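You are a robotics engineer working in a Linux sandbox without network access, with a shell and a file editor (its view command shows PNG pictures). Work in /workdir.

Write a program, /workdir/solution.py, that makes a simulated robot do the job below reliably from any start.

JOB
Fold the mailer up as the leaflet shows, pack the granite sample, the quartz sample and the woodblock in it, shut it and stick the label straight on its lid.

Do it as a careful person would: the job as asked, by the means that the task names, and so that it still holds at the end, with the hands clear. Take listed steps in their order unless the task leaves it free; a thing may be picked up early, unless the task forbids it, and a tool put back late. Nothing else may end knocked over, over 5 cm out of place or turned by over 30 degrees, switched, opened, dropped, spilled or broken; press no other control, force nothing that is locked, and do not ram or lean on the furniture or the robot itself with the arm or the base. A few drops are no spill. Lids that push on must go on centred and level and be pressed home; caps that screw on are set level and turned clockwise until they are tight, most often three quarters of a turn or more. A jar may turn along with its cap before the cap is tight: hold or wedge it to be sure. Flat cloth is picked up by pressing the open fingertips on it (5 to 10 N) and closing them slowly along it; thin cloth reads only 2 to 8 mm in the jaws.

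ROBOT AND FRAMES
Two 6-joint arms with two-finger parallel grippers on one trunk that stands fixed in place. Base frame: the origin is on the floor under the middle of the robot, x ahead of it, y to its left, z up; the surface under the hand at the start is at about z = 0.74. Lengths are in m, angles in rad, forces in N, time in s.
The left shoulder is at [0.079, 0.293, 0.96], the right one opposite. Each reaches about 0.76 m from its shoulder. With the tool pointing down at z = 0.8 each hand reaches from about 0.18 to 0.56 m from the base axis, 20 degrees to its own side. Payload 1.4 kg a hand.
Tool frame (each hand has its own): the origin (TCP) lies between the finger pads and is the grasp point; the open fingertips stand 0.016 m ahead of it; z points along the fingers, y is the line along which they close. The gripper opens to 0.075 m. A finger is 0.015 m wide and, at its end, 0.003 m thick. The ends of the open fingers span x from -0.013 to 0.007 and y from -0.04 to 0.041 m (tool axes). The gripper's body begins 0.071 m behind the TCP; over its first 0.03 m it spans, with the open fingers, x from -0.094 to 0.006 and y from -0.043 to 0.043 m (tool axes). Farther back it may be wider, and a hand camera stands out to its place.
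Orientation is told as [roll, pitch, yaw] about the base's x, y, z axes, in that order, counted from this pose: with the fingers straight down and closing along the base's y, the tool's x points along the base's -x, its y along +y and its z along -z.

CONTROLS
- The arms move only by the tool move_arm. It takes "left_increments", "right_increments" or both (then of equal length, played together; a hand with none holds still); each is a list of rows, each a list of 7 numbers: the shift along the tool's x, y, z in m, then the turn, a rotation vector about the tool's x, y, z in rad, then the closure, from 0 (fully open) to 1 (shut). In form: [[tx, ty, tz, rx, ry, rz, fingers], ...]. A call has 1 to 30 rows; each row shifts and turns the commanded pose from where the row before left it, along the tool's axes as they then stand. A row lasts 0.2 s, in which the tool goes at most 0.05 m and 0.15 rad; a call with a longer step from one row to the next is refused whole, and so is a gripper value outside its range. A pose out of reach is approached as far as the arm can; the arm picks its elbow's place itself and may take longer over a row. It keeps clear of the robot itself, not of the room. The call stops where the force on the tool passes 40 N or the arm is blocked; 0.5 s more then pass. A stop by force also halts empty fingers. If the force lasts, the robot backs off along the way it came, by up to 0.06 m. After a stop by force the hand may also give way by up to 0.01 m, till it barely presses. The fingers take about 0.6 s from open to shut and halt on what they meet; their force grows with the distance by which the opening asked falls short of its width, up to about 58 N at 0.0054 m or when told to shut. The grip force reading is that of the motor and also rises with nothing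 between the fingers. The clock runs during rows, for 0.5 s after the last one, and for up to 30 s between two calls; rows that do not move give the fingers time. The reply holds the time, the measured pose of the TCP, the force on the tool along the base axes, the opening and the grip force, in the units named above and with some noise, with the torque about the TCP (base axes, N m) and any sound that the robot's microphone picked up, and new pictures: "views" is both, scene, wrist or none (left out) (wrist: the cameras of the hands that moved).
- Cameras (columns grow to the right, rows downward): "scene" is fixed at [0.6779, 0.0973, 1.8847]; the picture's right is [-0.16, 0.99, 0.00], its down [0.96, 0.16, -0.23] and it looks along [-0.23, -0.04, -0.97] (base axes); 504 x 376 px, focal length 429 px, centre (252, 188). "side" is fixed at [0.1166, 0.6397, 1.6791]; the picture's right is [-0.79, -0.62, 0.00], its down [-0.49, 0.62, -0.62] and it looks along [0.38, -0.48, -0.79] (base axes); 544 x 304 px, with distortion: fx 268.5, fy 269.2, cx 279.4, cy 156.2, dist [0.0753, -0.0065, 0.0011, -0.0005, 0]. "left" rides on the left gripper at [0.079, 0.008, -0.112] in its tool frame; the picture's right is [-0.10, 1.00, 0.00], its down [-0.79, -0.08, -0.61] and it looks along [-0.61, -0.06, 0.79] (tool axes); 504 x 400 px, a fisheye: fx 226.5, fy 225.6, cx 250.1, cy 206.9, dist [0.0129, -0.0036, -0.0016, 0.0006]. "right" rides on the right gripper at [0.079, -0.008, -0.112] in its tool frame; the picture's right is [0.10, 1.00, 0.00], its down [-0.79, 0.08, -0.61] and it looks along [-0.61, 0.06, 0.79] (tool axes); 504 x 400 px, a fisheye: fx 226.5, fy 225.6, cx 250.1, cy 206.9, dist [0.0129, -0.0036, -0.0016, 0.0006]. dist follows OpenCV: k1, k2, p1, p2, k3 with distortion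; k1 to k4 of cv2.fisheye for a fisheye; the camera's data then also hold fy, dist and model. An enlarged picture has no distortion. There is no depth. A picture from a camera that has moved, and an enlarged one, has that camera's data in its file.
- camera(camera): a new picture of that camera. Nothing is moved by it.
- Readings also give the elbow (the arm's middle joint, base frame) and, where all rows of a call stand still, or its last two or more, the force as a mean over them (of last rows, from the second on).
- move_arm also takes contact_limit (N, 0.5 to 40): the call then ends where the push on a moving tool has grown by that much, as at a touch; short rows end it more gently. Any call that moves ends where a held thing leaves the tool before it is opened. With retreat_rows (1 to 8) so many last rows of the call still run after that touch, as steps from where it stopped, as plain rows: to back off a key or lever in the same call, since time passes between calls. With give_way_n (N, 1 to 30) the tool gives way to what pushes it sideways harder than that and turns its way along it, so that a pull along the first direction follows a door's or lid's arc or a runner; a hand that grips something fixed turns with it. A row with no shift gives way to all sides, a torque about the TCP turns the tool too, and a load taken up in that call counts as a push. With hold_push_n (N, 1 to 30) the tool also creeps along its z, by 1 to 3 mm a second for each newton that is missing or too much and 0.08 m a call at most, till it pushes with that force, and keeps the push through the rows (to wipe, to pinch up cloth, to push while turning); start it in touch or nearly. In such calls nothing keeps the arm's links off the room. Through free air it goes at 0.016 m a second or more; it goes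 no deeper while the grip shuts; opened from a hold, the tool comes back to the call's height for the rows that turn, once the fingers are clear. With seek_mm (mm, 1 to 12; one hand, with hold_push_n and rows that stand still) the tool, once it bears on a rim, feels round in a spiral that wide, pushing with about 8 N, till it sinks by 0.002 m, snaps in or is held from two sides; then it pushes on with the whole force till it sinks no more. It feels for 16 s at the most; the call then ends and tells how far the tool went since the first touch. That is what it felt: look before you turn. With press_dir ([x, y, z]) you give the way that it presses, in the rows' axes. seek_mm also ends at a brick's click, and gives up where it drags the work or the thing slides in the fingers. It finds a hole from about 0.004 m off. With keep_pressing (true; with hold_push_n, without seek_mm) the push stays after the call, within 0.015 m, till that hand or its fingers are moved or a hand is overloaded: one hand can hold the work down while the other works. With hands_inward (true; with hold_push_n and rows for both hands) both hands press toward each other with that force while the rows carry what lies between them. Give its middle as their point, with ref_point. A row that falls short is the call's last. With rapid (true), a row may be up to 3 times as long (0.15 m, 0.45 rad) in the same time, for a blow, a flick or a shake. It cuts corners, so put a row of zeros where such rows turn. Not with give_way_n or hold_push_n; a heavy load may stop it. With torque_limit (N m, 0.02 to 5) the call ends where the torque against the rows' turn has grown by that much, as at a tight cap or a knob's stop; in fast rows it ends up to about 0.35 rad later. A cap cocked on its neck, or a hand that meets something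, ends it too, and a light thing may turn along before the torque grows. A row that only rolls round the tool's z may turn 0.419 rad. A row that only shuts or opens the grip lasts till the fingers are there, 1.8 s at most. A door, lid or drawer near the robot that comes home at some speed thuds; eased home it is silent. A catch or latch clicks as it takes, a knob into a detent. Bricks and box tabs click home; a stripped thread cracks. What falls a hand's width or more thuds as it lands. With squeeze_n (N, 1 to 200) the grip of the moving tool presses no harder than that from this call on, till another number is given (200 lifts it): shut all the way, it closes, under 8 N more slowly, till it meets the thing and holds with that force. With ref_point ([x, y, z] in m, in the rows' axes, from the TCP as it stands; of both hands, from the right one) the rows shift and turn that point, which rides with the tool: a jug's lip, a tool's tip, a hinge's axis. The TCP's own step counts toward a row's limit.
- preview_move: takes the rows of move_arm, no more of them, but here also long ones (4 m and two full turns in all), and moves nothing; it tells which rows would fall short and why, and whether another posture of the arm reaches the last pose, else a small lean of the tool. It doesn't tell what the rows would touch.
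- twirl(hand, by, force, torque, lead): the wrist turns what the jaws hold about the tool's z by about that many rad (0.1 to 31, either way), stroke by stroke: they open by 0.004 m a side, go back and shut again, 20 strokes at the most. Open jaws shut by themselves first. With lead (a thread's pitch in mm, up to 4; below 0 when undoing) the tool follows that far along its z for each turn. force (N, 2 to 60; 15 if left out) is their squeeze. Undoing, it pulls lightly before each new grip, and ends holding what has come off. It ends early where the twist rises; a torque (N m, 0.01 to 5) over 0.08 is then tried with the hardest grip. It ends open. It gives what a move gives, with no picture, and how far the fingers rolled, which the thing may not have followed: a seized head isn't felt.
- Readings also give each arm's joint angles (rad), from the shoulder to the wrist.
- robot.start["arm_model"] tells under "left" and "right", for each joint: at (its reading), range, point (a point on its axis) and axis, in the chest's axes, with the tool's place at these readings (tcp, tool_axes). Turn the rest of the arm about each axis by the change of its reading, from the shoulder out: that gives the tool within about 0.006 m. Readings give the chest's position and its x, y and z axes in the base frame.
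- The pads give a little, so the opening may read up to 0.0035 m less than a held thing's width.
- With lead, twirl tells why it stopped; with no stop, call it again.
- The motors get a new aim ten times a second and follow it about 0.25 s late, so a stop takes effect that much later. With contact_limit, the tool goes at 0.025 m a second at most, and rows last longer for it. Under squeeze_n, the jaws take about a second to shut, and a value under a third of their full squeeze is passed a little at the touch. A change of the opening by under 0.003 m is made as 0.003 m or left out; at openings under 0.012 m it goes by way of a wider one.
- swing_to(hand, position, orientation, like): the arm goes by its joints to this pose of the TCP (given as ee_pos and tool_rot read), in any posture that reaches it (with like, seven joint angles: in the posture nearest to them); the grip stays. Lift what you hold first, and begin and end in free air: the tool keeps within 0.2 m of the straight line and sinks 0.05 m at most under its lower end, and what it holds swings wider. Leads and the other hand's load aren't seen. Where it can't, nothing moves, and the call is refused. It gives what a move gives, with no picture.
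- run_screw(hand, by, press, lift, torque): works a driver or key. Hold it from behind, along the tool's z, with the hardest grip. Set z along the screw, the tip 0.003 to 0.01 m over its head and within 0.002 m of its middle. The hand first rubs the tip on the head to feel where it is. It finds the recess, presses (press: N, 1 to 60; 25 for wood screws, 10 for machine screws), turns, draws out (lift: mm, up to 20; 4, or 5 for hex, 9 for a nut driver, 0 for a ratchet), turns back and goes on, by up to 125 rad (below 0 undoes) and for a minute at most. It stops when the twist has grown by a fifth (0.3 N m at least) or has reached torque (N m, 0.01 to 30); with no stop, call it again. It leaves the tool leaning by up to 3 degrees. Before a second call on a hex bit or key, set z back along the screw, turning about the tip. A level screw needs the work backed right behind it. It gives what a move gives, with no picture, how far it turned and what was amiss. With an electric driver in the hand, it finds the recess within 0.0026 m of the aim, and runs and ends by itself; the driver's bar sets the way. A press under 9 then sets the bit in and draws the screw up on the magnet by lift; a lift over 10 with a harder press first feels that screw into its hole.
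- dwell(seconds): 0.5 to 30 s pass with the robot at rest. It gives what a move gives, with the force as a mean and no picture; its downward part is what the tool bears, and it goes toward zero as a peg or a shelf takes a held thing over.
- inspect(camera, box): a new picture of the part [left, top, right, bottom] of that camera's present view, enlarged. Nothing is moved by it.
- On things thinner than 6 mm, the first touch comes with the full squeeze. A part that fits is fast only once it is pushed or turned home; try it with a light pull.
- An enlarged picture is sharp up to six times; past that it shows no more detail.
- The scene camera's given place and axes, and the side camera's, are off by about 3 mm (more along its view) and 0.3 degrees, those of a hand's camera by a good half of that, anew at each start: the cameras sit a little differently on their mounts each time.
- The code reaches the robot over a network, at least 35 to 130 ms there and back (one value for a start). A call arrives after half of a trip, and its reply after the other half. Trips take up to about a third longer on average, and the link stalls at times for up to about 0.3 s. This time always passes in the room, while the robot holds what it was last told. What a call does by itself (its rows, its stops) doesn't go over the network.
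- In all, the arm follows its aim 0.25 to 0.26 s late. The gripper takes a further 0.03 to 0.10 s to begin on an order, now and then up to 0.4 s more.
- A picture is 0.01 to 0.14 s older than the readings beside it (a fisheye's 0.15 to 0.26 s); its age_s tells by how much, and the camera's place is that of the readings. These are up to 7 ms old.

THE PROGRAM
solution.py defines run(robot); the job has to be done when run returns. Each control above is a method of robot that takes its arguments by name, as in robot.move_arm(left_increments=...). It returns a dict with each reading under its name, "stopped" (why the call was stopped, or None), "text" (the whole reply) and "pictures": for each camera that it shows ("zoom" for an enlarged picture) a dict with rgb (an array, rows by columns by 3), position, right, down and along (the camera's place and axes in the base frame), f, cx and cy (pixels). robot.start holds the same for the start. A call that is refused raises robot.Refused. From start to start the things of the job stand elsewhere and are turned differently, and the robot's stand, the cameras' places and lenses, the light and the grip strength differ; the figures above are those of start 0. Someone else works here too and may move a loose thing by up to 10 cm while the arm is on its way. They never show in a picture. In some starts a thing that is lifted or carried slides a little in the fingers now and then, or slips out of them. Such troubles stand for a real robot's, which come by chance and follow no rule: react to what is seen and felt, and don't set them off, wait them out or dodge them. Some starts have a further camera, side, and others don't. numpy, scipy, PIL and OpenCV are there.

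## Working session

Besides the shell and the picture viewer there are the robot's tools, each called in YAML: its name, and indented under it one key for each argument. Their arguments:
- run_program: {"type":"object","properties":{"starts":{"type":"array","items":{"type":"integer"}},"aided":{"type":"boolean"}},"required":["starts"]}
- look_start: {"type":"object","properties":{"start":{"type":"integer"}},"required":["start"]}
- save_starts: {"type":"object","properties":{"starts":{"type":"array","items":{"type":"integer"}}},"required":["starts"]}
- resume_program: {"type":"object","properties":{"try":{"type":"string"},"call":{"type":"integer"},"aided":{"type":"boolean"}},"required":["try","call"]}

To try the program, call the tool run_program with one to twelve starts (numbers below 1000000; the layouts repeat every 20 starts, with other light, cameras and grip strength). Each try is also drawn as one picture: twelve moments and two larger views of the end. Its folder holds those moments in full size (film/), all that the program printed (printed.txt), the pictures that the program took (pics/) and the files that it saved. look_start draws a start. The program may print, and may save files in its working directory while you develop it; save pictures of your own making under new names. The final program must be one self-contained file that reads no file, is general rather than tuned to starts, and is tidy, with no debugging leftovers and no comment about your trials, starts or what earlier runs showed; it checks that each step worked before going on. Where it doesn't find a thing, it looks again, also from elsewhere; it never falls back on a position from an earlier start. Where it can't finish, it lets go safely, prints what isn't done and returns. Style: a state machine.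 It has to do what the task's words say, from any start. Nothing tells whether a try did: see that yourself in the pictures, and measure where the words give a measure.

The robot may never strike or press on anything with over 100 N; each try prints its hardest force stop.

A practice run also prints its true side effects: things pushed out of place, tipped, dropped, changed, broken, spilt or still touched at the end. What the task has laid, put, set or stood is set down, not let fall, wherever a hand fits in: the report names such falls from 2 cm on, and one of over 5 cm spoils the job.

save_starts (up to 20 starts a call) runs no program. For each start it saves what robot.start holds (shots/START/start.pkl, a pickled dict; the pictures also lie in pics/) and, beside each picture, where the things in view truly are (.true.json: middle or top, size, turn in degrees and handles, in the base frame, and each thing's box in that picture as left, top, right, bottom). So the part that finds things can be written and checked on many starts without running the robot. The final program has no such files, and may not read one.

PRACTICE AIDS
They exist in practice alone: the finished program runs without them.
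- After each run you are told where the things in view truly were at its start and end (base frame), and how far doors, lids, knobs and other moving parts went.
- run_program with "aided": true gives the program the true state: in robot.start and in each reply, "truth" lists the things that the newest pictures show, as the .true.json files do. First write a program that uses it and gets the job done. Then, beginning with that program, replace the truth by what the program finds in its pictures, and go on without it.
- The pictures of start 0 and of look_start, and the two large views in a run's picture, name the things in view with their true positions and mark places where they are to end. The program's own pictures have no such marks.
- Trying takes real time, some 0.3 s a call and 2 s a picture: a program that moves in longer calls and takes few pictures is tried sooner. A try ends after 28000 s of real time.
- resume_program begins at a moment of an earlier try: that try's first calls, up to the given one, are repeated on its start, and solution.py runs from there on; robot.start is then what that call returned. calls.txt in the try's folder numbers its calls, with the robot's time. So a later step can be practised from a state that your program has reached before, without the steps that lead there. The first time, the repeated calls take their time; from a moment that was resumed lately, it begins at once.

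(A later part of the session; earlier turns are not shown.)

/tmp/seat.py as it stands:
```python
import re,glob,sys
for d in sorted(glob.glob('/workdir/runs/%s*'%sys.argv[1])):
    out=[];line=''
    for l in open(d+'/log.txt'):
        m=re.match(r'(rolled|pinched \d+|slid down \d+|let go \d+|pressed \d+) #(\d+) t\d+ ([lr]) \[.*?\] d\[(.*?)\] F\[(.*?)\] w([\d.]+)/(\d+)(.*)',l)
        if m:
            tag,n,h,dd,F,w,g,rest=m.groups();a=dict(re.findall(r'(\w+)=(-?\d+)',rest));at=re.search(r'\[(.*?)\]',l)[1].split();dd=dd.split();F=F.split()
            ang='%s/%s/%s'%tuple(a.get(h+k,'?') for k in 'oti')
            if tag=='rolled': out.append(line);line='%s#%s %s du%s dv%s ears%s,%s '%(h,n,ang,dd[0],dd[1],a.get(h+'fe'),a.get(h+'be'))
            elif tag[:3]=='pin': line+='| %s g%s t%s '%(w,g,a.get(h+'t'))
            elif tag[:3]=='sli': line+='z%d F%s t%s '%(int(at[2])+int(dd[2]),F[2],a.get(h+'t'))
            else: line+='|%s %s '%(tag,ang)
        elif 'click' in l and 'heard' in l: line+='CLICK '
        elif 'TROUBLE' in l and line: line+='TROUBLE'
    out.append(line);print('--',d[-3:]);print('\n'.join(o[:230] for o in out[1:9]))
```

```bash
cd /workdir; ls runs | tail -40; python3 /tmp/seat.py 063 | cut -c1-260 | head -70
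```

```text
058_start51
059_start42
060_start40
060_start42
060_start43
060_start49
060_start51
061_start60
061_start61
061_start62
061_start64
061_start65
061_start66
061_start68
061_start70
061_start76
062_start80
062_start81
062_start83
062_start85
062_start86
062_start87
062_start89
062_start90
062_start92
062_start93
062_start96
062_start99
063_start101
063_start103
063_start105
063_start106
063_start110
063_start111
063_start112
063_start114
063_start115
063_start116
063_start117
063_start118
-- 101
l#246 89/87/78 du-4 dv-1 ears89,90 | 13.8 g8 t71 z15 F-13 t70 | 9.0 g30 t77 CLICK z23 F-30 t80 
r#278 89/70/99 du-3 dv1 ears90,90 | 9.0 g17 t69 CLICK z15 F-25 t81 
-- 103
l#215 89/64/101 du-4 dv1 ears89,90 | 8.8 g23 t66 z19 F-24 t67 | 8.8 g27 t68 z20 F-24 t68 | 8.5 g35 t69 z21 F-23 t69 | 8.8 g28 t69 z21 F-22 t70 |let go 53 51/48/67 
l#250 89/67/103 du-2 dv-2 ears89,90 | 8.8 g23 t68 z19 F-24 t69 | 8.5 g37 t69 z20 F-24 t69 | 8.8 g25 t69 z21 F-23 t69 | 8.8 g25 t68 z21 F-21 t68 |let go 52 51/48/67 
l#285 89/67/104 du-1 dv-2 ears90,90 | 8.8 g23 t68 z17 F-23 t69 | 8.8 g24 t69 z20 F-24 t69 | 8.8 g34 t69 z22 F-24 t69 | 8.8 g38 t69 z22 F-22 t69 |let go 52 51/48/67 
l#320 90/65/106 du-2 dv-1 ears90,90 | 8.8 g15 t67 z9 F-18 t68 | 8.8 g29 t69 z18 F-25 t69 | 8.8 g15 t69 z18 F-25 t70 | 8.8 g38 t69 z20 F-23 t69 |let go 53 52/47/67 
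l#355 90/67/105 du-1 dv-1 ears90,90 | 9.2 g12 t68 z14 F-17 t69 | 8.8 g22 t69 z16 F-23 t70 | 9.5 g7 t69 z19 F-11 t69 | 8.8 g16 t69 z19 F-22 t70 |let go 52 52/47/67 TROUBLE
l#421 89/69/99 du-2 dv0 ears89,90 | 8.8 g13 t69 CLICK z14 F-19 t82 
r#447 89/74/91 du-6 dv0 ears90,90 | 8.5 g35 t70 z18 F-27 t70 | 8.8 g18 t70 CLICK z20 F-25 t80 TROUBLETROUBLETROUBLETROUBLE
-- 105
l#299 89/87/78 du-5 dv2 ears89,90 | 9.1 g11 t70 CLICK z12 F-15 t81 
r#334 89/81/88 du-1 dv-3 ears90,90 | 8.6 g31 t69 z13 F-31 t72 | 9.1 g13 t75 CLICK z8 F-22 t85 TROUBLETROUBLETROUBLETROUBLE
-- 106
l#323 89/71/93 du-5 dv-1 ears89,90 | 8.8 g25 t69 z19 F-25 t69 | 8.8 g25 t68 z19 F-26 t68 | 8.6 g34 t67 z20 F-24 t68 | 8.7 g27 t67 z21 F-24 t68 |let go 89 89/66/72 
l#358 12/63/108 du3 dv-2 ears88,88 | 2.6 g14 t55 z21 F-23 t54 | 2.4 g19 t38 z25 F-22 t38 | 2.6 g14 t38 z26 F-23 t38 | 2.5 g18 t38 z25 F-23 t38 |let go 15 ?/?/64 
l#394 7/37/64 du2 dv-1 ears83,85 | 2.6 g14 t37 z18 F-22 t37 | 2.5 g19 t37 z24 F-22 t37 | 2.6 g14 t37 z24 F-22 t37 | 2.5 g17 t37 z22 F-22 t37 |let go 14 ?/?/64 TROUBLE
l#475 66/34/5 du17 dv-4 ears82,88 | 12.9 g9 t10 z60 F-23 t10 | 12.6 g12 t65 z6 F-19 t85 | 3.0 g14 t76 z2 F-33 t53 | 2.7 g17 t76 z3 F-26 t81 |let go 49 ?/46/36 
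l#517 7/59/44 du25 dv-7 ears83,88 | 2.7 g14 t63 z4 F-21 t6 | 2.6 g19 t46 z4 F-23 t14 | 2.7 g13 t45 z3 F-26 t13 | 3.0 g18 t58 z7 F-22 t58 |let go 55 ?/33/42 
l#559 13/46/46 du18 dv-6 ears83,85 | 5.0 g10 t52 z5 F-19 t64 | 4.8 g15 t52 z2 F-26 t47 | 4.6 g13 t48 z6 F-23 t53 | 2.7 g18 t55 z7 F-24 t48 |let go 59 ?/33/42 
l#597 11/47/46 du19 dv-8 ears83,84 | 3.0 g14 t73 z4 F-23 t69 | 3.0 g18 t65 z6 F-24 t64 | 2.7 g14 t72 z3 F-22 t74 | 2.9 g18 t67 z5 F-24 t66 |let go 15 ?/37/41 
l#636 12/48/44 du16 dv-8 ears83,87 | 5.0 g9 t53 z5 F-16 t65 | 3.2 g18 t62 z4 F-24 t55 | 3.2 g15 t62 z5 F-25 t54 | 3.1 g18 t58 z5 F-23 t58 |let go 56 ?/37/41 TROUBLETROUBLETROUBLETROUBLETROUBLE
-- 110
l#302 89/74/96 du-5 dv1 ears89,90 | 8.9 g27 t69 z21 F-25 t70 | 8.9 g34 t69 z23 F-24 t69 | 8.6 g36 t69 z22 F-24 t69 | 9.2 g11 t69 z14 F-13 t69 |let go 88 89/65/72 
l#340 90/67/107 du-2 dv-1 ears90,90 | 8.9 g23 t68 z15 F-25 t69 | 9.2 g14 t68 z13 F-16 t69 | 8.9 g27 t68 z19 F-26 t69 | 8.9 g22 t69 z21 F-24 t69 |let go 88 89/65/73 
l#375 90/67/105 du-2 dv-2 ears90,90 | 8.9 g23 t68 z17 F-26 t69 | 8.9 g18 t68 z19 F-20 t69 | 8.9 g20 t68 z19 F-23 t69 | 8.9 g23 t69 z20 F-23 t69 |let go 88 89/65/71 |pressed 15 87/77/57 |pressed 22 87/81/54 
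l#417 10/68/102 du3 dv0 ears88,88 | 2.7 g14 t60 z14 F-23 t61 | 2.4 g18 t44 z14 F-20 t44 | 2.7 g12 t43 z5 F-9 t43 | 2.4 g17 t43 z14 F-17 t43 |let go 90 ?/?/60 
l#455 16/37/58 du2 dv0 ears80,86 | 2.7 g13 t37 z9 F-13 t37 | 2.4 g18 t37 z14 F-18 t37 | 2.4 g24 t37 z23 F-24 t37 | 2.4 g17 t37 z15 F-17 t37 |let go 95 ?/?/58 TROUBLE
l#525 15/40/61 du0 dv1 ears80,86 | 2.7 g13 t40 z16 F-23 t40 | 2.4 g18 t40 z24 F-23 t40 | 2.7 g13 t40 z4 F-10 t40 | 2.4 g18 t40 z17 F-17 t40 |let go 89 ?/?/61 
l#560 13/38/60 du1 dv1 ears82,85 | 2.7 g13 t38 z10 F-17 t38 | 2.4 g18 t38 z22 F-23 t38 | 2.7 g14 t38 z22 F-24 t38 | 2.4 g18 t38 z22 F-23 t38 |let go 90 ?/?/60 
l#595 14/38/60 du0 dv2 ears82,86 | 2.7 g13 t38 z13 F-21 t38 | 2.4 g19 t38 z22 F-23 t38 | 2.4 g27 t38 z21 F-24 t38 | 2.4 g18 t38 z22 F-24 t38 |let go 89 ?/?/60 
-- 111
l#247 89/84/82 du-4 dv1 ears89,90 | 9.1 g11 t70 CLICK z17 F-16 t82 
r#280 89/82/85 du-5 dv-1 ears90,90 | 9.0 g12 t69 CLICK z9 F-18 t84 TROUBLETROUBLETROUBLETROUBLE
-- 112
l#230 89/71/94 du-3 dv1 ears89,90 | 8.6 g31 t69 z20 F-22 t69 | 8.8 g14 t69 z20 F-22 t69 | 9.1 g11 t69 z22 F-16 t69 | 8.8 g24 t68 z21 F-23 t68 |let go 50 ?/42/67 
l#265 90/-1/144 du-6 dv12 ears90,90 | 12.2 g7 t46 z33 F-8 t58 | 8.3 g31 t57 z25 F-23 t59 | 8.3 g32 t58 z25 F-22 t59 | 8.6 g19 t58 z24 F-22 t60 |let go 49 52/24/81 
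l#300 90/-3/145 du-9 dv13 ears90,90 | 13.0 g8 t41 z37 F-7 t55 | 8.6 g20 t57 z26 F-22 t60 | 9.4 g8 t57 z26 F-11 t61 | 8.6 g16 t58 z24 F-22 t60 |let go 51 52/25/84 
l#335 90/0/144 du-9 dv14 ears90,90 | 12.2 g11 t43 z35 F-13 t59 | 9.1 g16 t56 z28 F-20 t60 | 9.4 g8 t57 z29 F-10 t60 | 9.4 g12 t55 z29 F-16 t60 |let go 49 52/25/86 
l#370 90/3/142 du-10 dv17 ears90,90 | 11.7 g10 t46 z35 F-12 t58 | 8.6 g26 t57 z28 F-22 t59 | 9.6 g7 t56 z29 F-9 t59 | 9.1 g14 t56 z27 F-19 t60 |let go 49 52/25/86 TROUBLETROUBLETROUBLETROUBLETROUBLE
-- 114
l#294 89/84/82 du-4 dv-1 ears89,90 | 9.2 g16 t72 CLICK z5 F-16 t81 
r#325 89/79/86 du-3 dv0 ears90,90 | 8.8 g11 t69 CLICK z14 F-17 t82 TROUBLETROUBLETROUBLETROUBLE
-- 115
l#293 89/89/75 du-6 dv3 ears89,90 | 9.0 g24 t70 CLICK z13 F-25 t81 
r#323 89/84/83 du-3 dv0 ears90,90 | 9.0 g18 t69 CLICK z13 F-21 t81 TROUBLETROUBLETROUBLETROUBLE
-- 116
l#281 89/69/96 du1 dv-2 ears89,90 | 8.8 g20 t69 z15 F-26 t70 | 8.6 g35 t69 z17 F-24 t70 | 8.6 g39 t69 z17 F-24 t70 | 8.8 g19 t69 z18 F-24 t70 |let go 48 51/44/65 
l#317 89/64/102 du-1 dv0 ears89,90 | 8.8 g19 t67 z18 F-24 t68 | 8.8 g25 t68 z17 F-25 t69 | 9.1 g9 t69 z16 F-14 t69 | 9.1 g10 t69 z15 F-14 t69 |let go 50 52/44/66 
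l#352 89/61/104 du-2 dv0 ears89,90 | 8.6 g24 t66 z18 F-24 t67 | 8.6 g26 t67 z19 F-24 t68 | 8.6 g32 t68 z22 F-22 t69 | 8.6 g28 t69 z21 F-24 t69 |let go 50 52/44/67 
l#387 89/64/99 du-5 dv-1 ears89,90 | 8.8 g20 t68 z19 F-24 t69 | 8.8 g25 t69 z21 F-24 t70 | 8.6 g34 t69 z20 F-25 t69 | 8.8 g18 t68 z18 F-24 t69 |let go 51 52/44/67 
l#422 89/65/99 du-5 dv0 ears89,90 | 8.8 g21 t69 z17 F-24 t71 | 9.1 g13 t71 z22 F-18 t78 | 8.6 g39 t78 z20 F-26 t78 | 8.8 g24 t78 z22 F-24 t78 |let go 90 90/78/102 CLICK |pressed 15 90/81/99 
r#476 89/79/90 du-1 dv-2 ears90,90 | 8.8 g20 t69 CLICK z16 F-28 t81 
-- 117
l#266 89/90/75 du-6 dv2 ears89,90 CLICK | 9.0 g26 t81 z21 F-28 t82 
r#298 89/82/86 du-3 dv-3 ears90,90 | 8.6 g36 t70 z19 F-26 t70 | 9.0 g26 t70 z22 F-25 t72 | 8.6 g29 t70 z21 F-25 t71 | 8.6 g27 t69 z21 F-25 t71 |let go 90 90/69/109 
r#336 -8/86/80 du20 dv-2 ears81,86 | 2.6 g14 t54 z11 F-23 t54 | 2.6 g21 t54 z21 F-26 t54 | 2.6 g15 t54 z20 F-26 t54 | 2.6 g15 t54 z22 F-25 t54 |let go 14 ?/?/65 
r#372 0/47/60 du1 dv2 ears82,85 | 2.6 g15 t47 z14 F-25 t47 | 2.6 g20 t47 z18 F-26 t47 | 2.6 g15 t47 z7 F-21 t47 | 2.6 g15 t47 z12 F-22 t47 |let go 96 ?/?/60 
r#410 0/46/59 du1 dv0 ears80,86 | 2.6 g14 t46 z14 F-24 t46 | 2.6 g20 t46 z22 F-25 t46 | 2.6 g14 t46 z8 F-18 t46 | 2.6 g14 t46 z21 F-23 t46 |let go 90 ?/?/59 
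r#448 0/46/59 du2 dv0 ears80,86 | 2.6 g14 t46 z6 F-22 t46 | 2.6 g20 t46 z23 F-26 t46 | 2.6 g15 t46 z6 F-19 t46 | 2.6 g14 t46 z16 F-22 t46 |let go 93 ?/?/59 TROUBLETROUBLE
r#522 80/-61/98 du12 dv-1 ears89,89 | 14.7 g12 t-85 z47 F-26 t-131 | 14.1 g16 t-129 z43 F-30 t-137 | 13.8 g8 t-135 z49 F-22 t-137 | 13.8 g11 t-136 z44 F-28 t-138 |let go 64 76/-70/96 
r#559 79/-121/157 du11 dv0 ears89,89 | 11.5 g8 t-138 z50 F-22 t-139 | 9.9 g17 t-140 z44 F-30 t-140 | 9.9 g11 t-140 z48 F-25 t-140 | 9.6 g21 t-140 z44 F-30 t-140 |let go 74 77/-73/98 
-- 118
l#240 89/87/78 du-1 dv-4 ears89,90 | 8.6 g25 t66 z15 F-28 t79 CLICK 
r#268 89/77/88 du-7 dv0 ears90,90 | 13.2 g8 t71 CLICK z22 F-16 t81 TROUBLETROUBLETROUBLETROUBLE
```

```bash
cd /workdir; cat src/c_model.py | head -100; cat /tmp/g.py; cat tools/dry.py
```

```text
MM = 0.001
TABLE = 0.74
CARD = 3.0


def mirrored(half):
    return half + [(-u, v) for u, v in half[::-1] if u]


def cut_pattern():
    """The blank's panels: parent, a point on the crease, the way out from it, and the outline (mm, lying flat).

    u runs to the mailer's right, v from its front wall to its lid. Left and right are those of a person before it."""
    ear = [(99.8, 62.5), (151, 62.5), (155, 66.5), (155, 104), (130, 118.5), (99.8, 120.5)]
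    panels = {
        "floor": (None, (0, 0), (0, 0), mirrored([(103.3, -59), (103.3, 59)])),
        "front": ("floor", (0, -59), (0, -1),
                  mirrored([(0, -111), (5.5, -112.5), (9.5, -116.5), (11, -122), (99.8, -122), (99.8, -59)])),
        "back": ("floor", (0, 59), (0, 1), mirrored([(99.8, 59), (99.8, 122)])),
        "lid": ("back", (0, 122), (0, 1), mirrored([(92, 122), (92, 236.4)])),
        "tuck": ("lid", (0, 236.4), (0, 1),
                 mirrored([(87.5, 236.4), (87.5, 272), (86, 280), (81, 287.5), (74, 292.5), (65, 294)]))}
    for side, s in (("left", -1), ("right", 1)):
        for name, parent, outline in (
                ("front ear", "front", [(u, -v) for u, v in ear]),
                ("back ear", "back", ear),
                ("outer", "floor", [(103.3, -59), (110, -60.5), (166.3, -60.5), (166.3, 60.5), (110, 60.5), (103.3, 59)]),
                ("top", side + " outer", [(166.3, -56.5), (173.2, -56.5), (173.2, 56.5), (166.3, 56.5)]),
                ("inner", side + " top", [(173.2, -56.5), (234.5, -53.5), (234.5, -42), (237.5, -41), (237.5, -21),
                                          (234.5, -20), (234.5, 20), (237.5, 21), (237.5, 41), (234.5, 42),
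                                          (234.5, 53.5), (173.2, 56.5)]),
                ("wing", "lid", [(92, 125), (100, 126.5), (110, 131), (120, 139), (130, 150), (138, 161),
                                 (146.5, 174), (146.5, 211.5), (92, 230)])):
            panels[side + " " + name] = (parent, (s * outline[0][0], 0), (s, 0), [(s * u, v) for u, v in outline])
    return panels


PANELS = cut_pattern()
NAMES = list(PANELS)
SLOTS = [[(a * u, b * v) for u, v in ((94.5, 18.5), (94.5, 43.5), (99.2, 43.5), (99.2, 18.5))]
         for a in (-1, 1) for b in (-1, 1)]


def pattern_map():
    """The flat blank as a picture of panel numbers, four pixels to the millimetre."""
    image = np.full((1800, 2000), 255, np.uint8)
    for number, outline in [(i, PANELS[n][3]) for i, n in enumerate(NAMES)] + [(255, s) for s in SLOTS]:
        cv2.fillPoly(image, [np.round((np.array(outline) + (250, 140)) * 4).astype(np.int32)], number)
    return image


PATTERN = pattern_map()


def panel_at(uv):
    """The number of the panel at these places (mm) of the flat blank, 255 beside it."""
    ij = np.clip(np.nan_to_num(np.round((uv + (250, 140)) * 4)), 0, (1999, 1799)).astype(int)
    return PATTERN[ij[..., 1], ij[..., 0]]


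def rim_samples(spacing=3.0):
    """Points along every panel's outline: panel number, place (mm) and outward direction."""
    out = []
    for number, outline in [(i, PANELS[n][3]) for i, n in enumerate(NAMES)] + [(0, s) for s in SLOTS]:
        corners = np.array(outline, float)
        for a, b in zip(corners, np.roll(corners, -1, 0)):
            length = np.linalg.norm(b - a)
            normal = np.array([b[1] - a[1], a[0] - b[0]]) / length
            if panel_at((a + b) / 2 - 0.8 * normal) != number:
                normal = -normal
            count = int(length / spacing - 0.4)
            out += [(number, *(a + (b - a) * (k + 1) / (count + 1)), *normal) for k in range(count)]
    out = np.array(out)
    return out[:, 0].astype(int), out[:, 1:3], out[:, 3:5]


RIM_PANEL, RIM_PLACE, RIM_OUT = rim_samples()
FACE_PLACE = np.array([uv for uv in itertools.product(range(-230, 231, 20), range(-114, 294, 20)) if panel_at(np.array(uv)) != 255])
FACE_PANEL = panel_at(FACE_PLACE)


def lineage(name):
    return [] if name == "floor" else lineage(PANELS[name][0]) + [name]


class Mailer:
    """Where the mailer's floor lies and how far (degrees) each panel is folded."""

    def __init__(self, p, R, angles=None):
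        self.p, self.R = np.array(p, float), np.array(R, float)
        self.angles = dict.fromkeys(NAMES[1:], 0.0)
        self.angles.update(angles or {})

    @classmethod
    def lying(cls, x, y, yaw, angles=None):
        return cls((x, y, TABLE), rot(EZ, yaw), angles)

    @property
    def yaw(self):
import sys
sys.argv=['x']
src=open('/workdir/tools/dry.py').read().split("if __name__==")[0]
exec(src)
old=Dry.stroke_grips
def sg(s,poses):
    g=old(s,poses)
    print('grips',{h:(np.round((p[0]-poses[0].p)@poses[0].R*1000).astype(int)[:2].tolist(), np.round(np.degrees(Rotation.from_matrix(R@DOWN).as_euler('xyz'))).tolist()) for h,(p,R) in g.items()})
    return g
Dry.stroke_grips=sg
TOUCH=True
for i,(x,y,a) in [(9,(0.409,0.115,-84)),(9,(0.396,0.053,-84)),(16,(0.404,0.165,-83)),(16,(0.395,0.083,-82)),(10,(0.36,0.13,-98)),(6,(0.37,0.12,-98)),(1,(0.382,0.09,-98))]:
    job=setup(i);job.plan();print('--',i,x,y,a,job.last_place.p)
    ang={'front':80,'left front ear':85,'right front ear':85,'left back ear':85,'right back ear':85,'left outer':42,'right outer':42,'left top':28,'right top':28}
    job.mailer=Mailer.lying(x,y,math.radians(a),{**job.mailer.angles,**ang})
    job.to_last_place();job.nudge_front()
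"""dry.py LAYOUTS [stop=STATE] [touch=1] [times=1] : runs states without physics, reports tight spots"""
import sys,os,pickle,functools,warnings,inspect as _i
warnings.simplefilter('ignore')
os.makedirs('/tmp/dry',exist_ok=True);os.chdir('/tmp/dry')
exec(compile(open('/workdir/solution.py').read(),'solution.py','exec'));exec(open('/workdir/tools/body.py').read())
@functools.lru_cache(None)
def cloud(w): return hand_cloud(w*0.001)
def gaps(st):
    C={};B={};out={}
    for h,(p,R,w) in st.items():
        C[h]=cloud(int(round(w*200))*5)@R.T+p;q=solve_arm(h,p,R);out['m'+h[0]]=margin(h,p,R)*1000/17.45
        B[h]=arm_balls(h,q)
        if getattr(JOB,'feeder',None): out['feed'+h[0]]=min(b.distance(C[h]).min() for b in JOB.feeder[:1 if hasattr(JOB,'spin') else 2])*1000
        out['cam'+h[0]]=(C[h][-12:,2].min()-0.74)*1000
        allp=np.r_[np.c_[C[h],np.zeros(len(C[h]))],B[h][8:]]
        out['body'+h[0]]=min(TRUNK.distance(skin_at(p,R,w)).min(),(TRUNK.distance(B[h][8:,:3])-B[h][8:,3]).min())*1000
    d=cKDTree(C['left']).query(C['right'],distance_upper_bound=0.06)[0].min()
    for a,b in (('left','right'),('right','left')):
        d=min(d,(cKDTree(C[a]).query(B[b][:,:3])[0]-B[b][:,3]).min())
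    d=min(d,(np.linalg.norm(B['left'][:,None,:3]-B['right'][None,:,:3],axis=2)-B['left'][:,None,3]-B['right'][None,:,3]).min())
    out['hh']=d*1000
    return out
_g=np.stack(np.meshgrid(np.arange(-240,240,3.),np.arange(-122,295,3.)),-1).reshape(-1,2);_n=panel_at(_g)
GRID={n:np.r_[_g[_n==i],RIM_PLACE[RIM_PANEL==i]] for i,n in enumerate(NAMES)}
def hand_depth(pts,p,R,w):
    """rough signed distance (mm) of points to the hand"""
    x,y,z=((pts-p)@R).T;h=TIP-z;ay=np.abs(y)
    x0,t=np.interp(h,FINGER[:,0],FINGER[:,1]),np.interp(h,FINGER[:,0],FINGER[:,2])
    fin=np.max([-h,h-0.08,(x0-x)*0.72,x-0.007,w/2-ay,ay-w/2-t],0)
    body=np.max([0.071-h+0.009,h-0.105,-0.096-x,x-0.007,ay-0.043],0)
    cyl=np.max([0.1-h,h-0.21,np.hypot(x+0.044,y)-0.031],0)
    cam=np.max([np.abs(x-0.088)-0.016,ay-0.019,np.abs(h-0.138)-0.016],0)
    rod=np.max([np.abs(x-0.035)-0.05,ay-0.006,np.abs(h-0.138)-0.006],0)
    return np.min([fin,body,cyl,cam,rod],0)*1000
def touching(m,h,p,R,w,lim=3):
    out={}
    q=solve_arm(h,p,R);B=arm_balls(h,q)[8:] if q is not None else np.zeros((0,4))
    for n,(Rn,pn) in m.frames().items():
        pts=pn+GRID[n]@Rn[:,:2].T*MM;d=hand_depth(pts,p,R,w).min()-1.5
        if len(B) and pts[:,2].max()>0.85: d=min(d,(np.linalg.norm(pts[:,None]-B[:,:3],axis=2)-B[:,3]).min()*1000)
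        if d<lim and (pts[:,2].max()>0.75 or d<-3): out[h[0]+':'+abbr(n)]=d
    return out
class Fake:
    class Refused(Exception): pass
    def __init__(s):
        s.start=pickle.load(open('/workdir/shots/2/start.pkl','rb'));s.start['dry']=1
    def dwell(s,**k): return dict(JOB.arms['left'].reading|{k:v for k,v in JOB.arms['right'].reading.items() if k.startswith('right')},text='',t=JOB.tap.t+k.get('seconds',0))
    camera=inspect=dwell
def dry_move(s,ways,rest=0,**opt):
    aims={h:s.arms[h].steps(w) for h,w in ways.items()};n=max(map(len,aims.values()))+rest
    plans={h:s.arms[h].commands(a+a[-1:]*(n-len(a))) for h,a in aims.items()};worst={}
    def keep(d,i):
        for k,v in d.items():
            if v<worst.get(k,(999,))[0]: worst[k]=(v,i)
    for i in range(n):
        for h in ways:
            a=s.arms[h];a.commanded,a.drag,a.aim=plans[h][i]
        if i%STRIDE and i<n-1: continue
        keep({k:v for k,v in gaps({h:(*a.commanded,a.aim['gap']) for h,a in s.arms.items()}).items() if k[:3]!='cam'},i)
        keep({k+('' if k[:3]=='cam' else "'"):v for k,v in gaps({h:(*a.tcp(a.aim),a.aim['gap']) for h,a in s.arms.items()}).items()},i)
        for h in ways:
            if JOB.mailer and TOUCH: keep(touching(JOB.mailer,h,*s.arms[h].tcp(s.arms[h].aim),s.arms[h].aim['gap']),i)
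    for h,a in s.arms.items():
        p,R=a.tcp(a.aim);q=solve_arm(h,p,R);P,A,_,_=chain(h,q);q=q+FLEX*(np.cross(A,p-P)@a.aim['push']);p,R=chain(h,q)[2:]
        a.reading={**a.reading,h+'_joint angles':np.insert(q,2,0),h+'_width':0.04 if abs(a.aim['gap']-0.03)<1e-6 else a.aim['gap'],h+'_ee_pos':p,h+'_wrist_force':-a.aim['push'],h+'_tool_rot':Rotation.from_matrix(R@DOWN).as_euler('xyz')}
    JOB.tap.t+=0.2*n+0.7;s.clicks+=1
    lim=LIM
    bad=' '.join('%s=%.0f@%d'%(k,v,i) for k,(v,i) in worst.items() if (TOUCH if ':' in k else v<lim[k[0]]))
    fr=[f for f in _i.stack() if f.filename=='solution.py' and f.function not in ('go','work','move','run')]
    if bad: print('  ','<'.join('%s:%d'%(f.function,f.lineno) for f in fr[:2]),JOB.hand[0],'n=%d'%n,bad)
    return True
Rig.move=dry_move;STRIDE=2;TOUCH=False;LIM={'m':1,'c':10,'b':4,'h':8,'f':8}
def truth(i):
    return {e['name']:e for f in glob.glob(f'/workdir/shots/{i}/pics/*.true.json') for e in json.load(open(f))['things']}
import glob,json
from PIL import Image
def loadv(f):
    d=json.load(open(f[:-4]+'.json'));d['rgb']=np.array(Image.open(f).convert('RGB'));return View(d)
class Dry(Dev):
    def look_over(s,around=None,half=0): s.park(*SIDE);return [s.view,s.view]
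    def take_stock(s):
        s.park(*SIDE)
        if not hasattr(s,'ground'):
            t=truth(s.i);P=lambda e:np.r_[e['centre'][:2],math.radians(e['yaw']+90)]
            s.blocks=[P(e) for n,e in t.items() if n.endswith('sample') or n=='woodblock'];s.label=P(t['label']);s.feeder=feeder_boxes(s.label)
            s.taken=bulky(table_map(s.view,strangeness(s.view,s.mailer,s.feeder),LOW,HIGH,CELL));s.taken[:round(0.55/CELL)]=False;s.taken[:25]=True
            s.ground=Ground(s.taken,[b.corners for b in s.feeder])
    def sight_block(s,h,b): return b
    def require_grip(s,h,w): pass
    def look_in_tray(s): pass
    def glance(s,e):
        s.glances=getattr(s,'glances',0)+1
        return {k:(52 if 'outer' in k and s.glances%2 else v[0]) for k,v in e.items()}
    def seat(s):
        s.mute=True;c=s.rig.clicks;s.seats=getattr(s,'seats',0)+1;s.seated=lambda h:False
        super().seat();del s.seated;s.rig.clicks=c+1
        if s.seats%2: s.clicks_before[s.hand]=1e9
        else: s.clicks_before[s.hand]=0
    def drag(s,b,g): super().drag(b,g);s.blocks=[g if x is b else x for x in s.blocks]
    def pick(s,h,b): r=super().pick(h,b);s.blocks=s.others(b);return r
def setup(i):
    global JOB
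    JOB=Dry(Fake());JOB.i=JOB.layout=i;JOB.park(*SIDE)
    f=sorted(glob.glob('/workdir/runs/0[14]7_start%d/pics/*_scene.png'%i))[1:] or glob.glob('/workdir/shots/%d/pics/*scene.png'%i)
    JOB.view=loadv(f[0]);m=truth(i)['mailer'];JOB.mailer=Mailer.lying(*m['centre'][:2],math.radians(m['yaw']));JOB.edge=near_edge(JOB.view);return JOB
if __name__=='__main__':
    a=sys.argv[1:];opt=dict(x.split('=') for x in a if '=' in x);TOUCH='touch' in opt
    for i in [int(x) for x in a if x.isdigit()]:
        job=setup(i);state='plan';print('--',i);ts=[]
        try:
            while state and state!=opt.get('stop') and len(ts)<40:
                t=job.tap.t;name=state;state=getattr(job,state)();ts.append('%s %.0f'%(name,job.tap.t-t))
        except Trouble as e: print('TROUBLE',state,e)
        print(', '.join(ts) if 'times' in opt else '',int(job.tap.t))
```

```bash
cd /workdir; cat /tmp/roll.py; python3 /tmp/roll.py 2>&1 | cut -c1-250 | head -60
```

```text
import re,glob,sys
for d in sorted(glob.glob('/workdir/runs/06[23]*')):
    line='';seen=set()
    for l in open(d+'/log.txt'):
        m=re.match(r'(stood|rolling|rolled) #(\d+) t\d+ ([lr]) \[(.*?)\] d\[(.*?)\] F\[(.*?)\] w([\d.]+)/(\d+)(.*)',l)
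        if m:
            tag,n,h,at,dd,F,w,g,rest=m.groups();a=dict(re.findall(r'(\w+)=(-?\d+)',rest));dd=dd.split();F=F.split();at=at.split()
            pe=re.search(r'pose err \[(.*?)\]',rest);pe=pe[1].split() if pe else '???'
            if h in seen: continue
            ang='%s/%s/%s'%tuple(a.get(h+k,'?') for k in 'oti')
            line+=' | %s d%s,%s F%s,%s'%(ang,dd[0],dd[2],F[0],F[2])+(' w%s'%w if tag=='rolling' else '')
            if tag=='stood': line+=' fr%s bk%s e%s,%s'%(a.get('fron'),a.get('back'),pe[0],pe[2])
            if tag=='rolled': print(d[-3:],h,line);line='';seen.add(h)
t80 l  | 86/20/4 d-4,1 F0,0 frNone bkNone e-3.2,0.1 | 89/84/11 d-3,-1 F1,-3 w49.6 | 89/95/67 d-9,4 F1,-3 w24.8 | 89/85/82 d-7,0 F3,2
t80 r  | 83/40/3 d-4,1 F-1,0 fr89 bkNone e4.7,-2.4 | 75/94/11 d-4,3 F2,-4 w50.0 | 89/84/82 d-8,1 F2,0 w25.9 | 89/82/86 d-5,-2 F1,2
t81 l  | 87/18/4 d-3,2 F-1,0 frNone bkNone e-1.9,-0.6 | 88/90/10 d-3,-2 F0,-2 w49.8 | 89/98/64 d-8,4 F2,-5 w26.4 | 89/89/76 d-6,-2 F1,2
t81 r  | 84/40/3 d-3,0 F-1,0 fr89 bkNone e2.5,-1.3 | 75/93/12 d-1,-1 F-1,-3 w50.4 | 89/85/81 d-7,0 F3,-1 w25.5 | 89/81/87 d-4,-4 F2,4
t83 l  | 80/22/6 d0,3 F-1,0 frNone bkNone e-3.6,0.3 | 86/73/14 d-4,4 F-1,-4 w49.8 | 89/89/75 d-5,4 F2,-2 w25.9 | 89/87/78 d-4,1 F1,2
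t83 r  | 83/41/3 d-2,1 F-1,0 fr89 bkNone e1.2,-1.3 | 74/94/12 d-2,1 F0,-3 w49.4 | 89/81/87 d-4,-1 F2,-1 w25.4 | 89/80/87 d-4,1 F1,1
t85 l  | 86/22/4 d-4,2 F-2,0 frNone bkNone e-3.1,-0.6 | 88/83/11 d-5,0 F-1,-2 w49.4 | 89/88/77 d-5,4 F2,-3 w25.7 | 89/82/85 d-5,0 F1,2
t86 l  | 85/36/4 d-5,-1 F-1,-1 frNone bkNone e-2.3,0.1 | 90/71/22 d-8,0 F1,-3 w49.5 | 89/83/84 d1,-1 F2,0 w26.1 | 89/81/87 d1,-1 F0,2
t87 l  | 88/19/4 d-2,-2 F-1,0 frNone bkNone e0.,1.1 | 89/82/11 d-4,-1 F0,-2 w49.4 | 89/93/70 d-5,2 F2,-2 w25.9 | 89/84/83 d-2,-1 F0,2
t87 r  | 85/22/4 d-3,1 F-2,-1 fr90 bkNone e2.3,0.8 | 87/85/11 d-4,-1 F0,-2 w49.1 | 89/95/67 d-8,4 F2,-3 w25.1 | 90/71/103 d0,2 F1,1
t89 l  | ?/24/4 d50,-10 F-10,-2 frNone bk92 e-17.2,-0.7 | 87/66/11 d-3,6 F-1,-7 w49.5 | 90/98/62 d-20,9 F5,-3 w25.7 | 89/96/66 d-14,2 F2,1
t89 r  | 85/39/3 d-3,0 F0,0 fr89 bkNone e0.9,-1.8 | 75/94/12 d-2,1 F-1,-4 w49.5 | 89/87/78 d-5,-1 F2,0 w25.5 | 89/80/89 d-1,-7 F2,4
t96 l  | 74/18/4 d-3,2 F-1,-1 fr82 bkNone e-25.8,1.6 | 90/21/6 d7,-7 F-1,0 w49.1 | 98/16/1 d14,-2 F-1,-2 w25.4 | 96/15/1 d8,-2 F-2,1
t99 l  | 84/17/4 d1,-2 F-2,0 frNone bkNone e-3.5,-0.4 | 90/69/25 d1,0 F0,-6 w47.5 | 90/72/101 d1,-2 F2,-2 w25.7 | 89/69/99 d-3,-2 F1,1
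101 l  | 86/22/4 d-3,1 F0,0 frNone bkNone e-1.3,-1.7 | 88/90/11 d-3,-4 F0,-2 w49.6 | 89/98/63 d-8,4 F3,-4 w26.6 | 89/87/78 d-4,0 F1,4
101 r  | 81/39/3 d-1,2 F0,0 fr90 bkNone e2.9,-2.6 | 71/94/11 d0,3 F0,-4 w49.6 | 90/72/102 d1,1 F1,-1 w25.3 | 89/70/99 d-3,1 F1,2
103 l  | 83/36/4 d-3,1 F-1,0 frNone bkNone e-2.8,0.5 | 78/90/11 d-2,-2 F0,-2 w49.6 | 89/59/107 d-4,3 F2,-1 w25.8 | 89/64/101 d-4,3 F1,0
103 r  | 81/40/4 d-2,0 F-1,0 fr90 bkNone e4.6,-1.4 | 73/94/11 d-4,0 F0,-4 w49.6 | 89/76/95 d-3,-2 F1,-1 w25.8 | 89/74/91 d-6,0 F2,1
105 l  | 87/24/4 d-3,-2 F-1,1 frNone bkNone e-4.5,-1.3 | 86/91/10 d-3,-3 F0,-2 w47.7 | 89/98/63 d-9,4 F3,-5 w26.6 | 89/87/78 d-5,-2 F0,2
105 r  | 86/42/3 d-2,0 F-1,-1 fr90 bkNone e-4.,-2.5 | 75/94/11 d-3,1 F0,-3 w49.1 | 89/86/80 d-4,-1 F4,-1 w26.4 | 89/81/88 d-1,-5 F-1,4
106 l  | 84/15/5 d-1,2 F-1,0 frNone bkNone e-4.6,0.9 | 89/69/16 d-3,2 F0,-4 w49.3 | 89/74/96 d-2,2 F2,-1 w25.4 | 89/71/93 d-5,2 F1,0
110 l  | 78/36/4 d-1,2 F-1,0 frNone bkNone e-9.6,0.9 | 83/83/13 d-2,-1 F0,-4 w47.8 | 89/75/97 d-5,3 F2,-2 w25.4 | 89/74/96 d-5,2 F2,1
111 l  | 85/24/4 d-1,-1 F-1,0 frNone bkNone e-2.2,-1.2 | 90/84/12 d-5,-1 F1,-4 w48.4 | 89/94/68 d-8,3 F3,-5 w25.9 | 89/84/82 d-4,0 F1,1
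111 r  | 82/36/4 d-1,1 F-2,1 fr90 bkNone e2.9,-2.1 | 76/94/11 d-2,1 F-1,-3 w49.6 | 89/83/84 d-6,0 F2,-1 w26.2 | 89/82/85 d-5,0 F1,1
112 l  | 82/26/7 d0,1 F-1,0 frNone bkNone e-1.,-0.7 | 80/82/12 d-7,2 F0,-2 w49.4 | 89/71/97 d-1,2 F1,0 w26.0 | 89/71/94 d-3,3 F-1,1
114 l  | 84/36/3 d-3,2 F-2,0 frNone bkNone e-1.9,0.8 | 78/93/10 d0,-1 F0,-2 w50.3 | 89/91/73 d-7,3 F3,-1 w25.8 | 89/84/82 d-4,0 F2,2
114 r  | 82/40/3 d-2,2 F-1,-1 fr90 bkNone e1.4,0.1 | 72/95/10 d-1,-1 F-1,-4 w48.3 | 89/80/88 d-2,0 F2,0 w25.8 | 89/79/86 d-3,1 F1,0
115 l  | 83/36/4 d-2,-1 F-1,0 frNone bkNone e-4.6,0.1 | 89/87/9 d-3,-3 F0,-2 w49.0 | 89/98/63 d-11,4 F4,-5 w26.2 | 89/89/75 d-6,-2 F1,2
115 r  | 87/13/4 d-3,1 F-1,-1 fr90 bkNone e-0.,-1.3 | 90/81/11 d-3,-1 F-1,-4 w48.3 | 89/96/65 d-8,4 F2,-2 w25.3 | 89/84/83 d-3,-1 F1,3
116 l  | 82/36/6 d0,0 F-1,0 frNone bkNone e-1.3,-1. | 78/85/13 d-4,0 F1,-2 w49.1 | 89/70/100 d4,1 F2,-1 w26.0 | 89/69/96 d1,0 F1,1
116 r  | 87/24/4 d-2,0 F-1,0 fr90 bkNone e0.3,-2. | 83/93/11 d-2,-3 F0,-2 w49.4 | 89/83/84 d-3,1 F2,-1 w25.5 | 89/79/90 d-1,-5 F2,3
117 l  | 84/23/4 d-2,0 F-1,1 frNone bkNone e-4.4,0.1 | 87/86/11 d-3,-3 F0,-3 w49.6 | 89/98/62 d-10,5 F3,-3 w26.2 | 89/90/75 d-6,-1 F1,1
117 r  | 86/38/3 d-4,2 F-1,1 fr90 bkNone e-0.3,-1.4 | 74/94/12 d-3,1 F0,-4 w49.6 | 89/90/75 d-8,0 F3,0 w26.2 | 89/82/86 d-3,-5 F1,3
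118 l  | 86/41/3 d-5,1 F-1,-1 frNone bkNone e3.1,-0.3 | 78/90/12 d-5,-1 F0,-4 w47.9 | 89/96/65 d-3,3 F1,-6 w26.4 | 89/87/78 d-1,-3 F0,2
118 r  | 81/40/3 d-3,0 F-1,0 fr90 bkNone e5.5,-0.3 | 73/95/10 d-2,0 F0,-4 w49.8 | 89/79/90 d-7,-1 F2,-1 w25.7 | 89/77/88 d-7,1 F1,0
```

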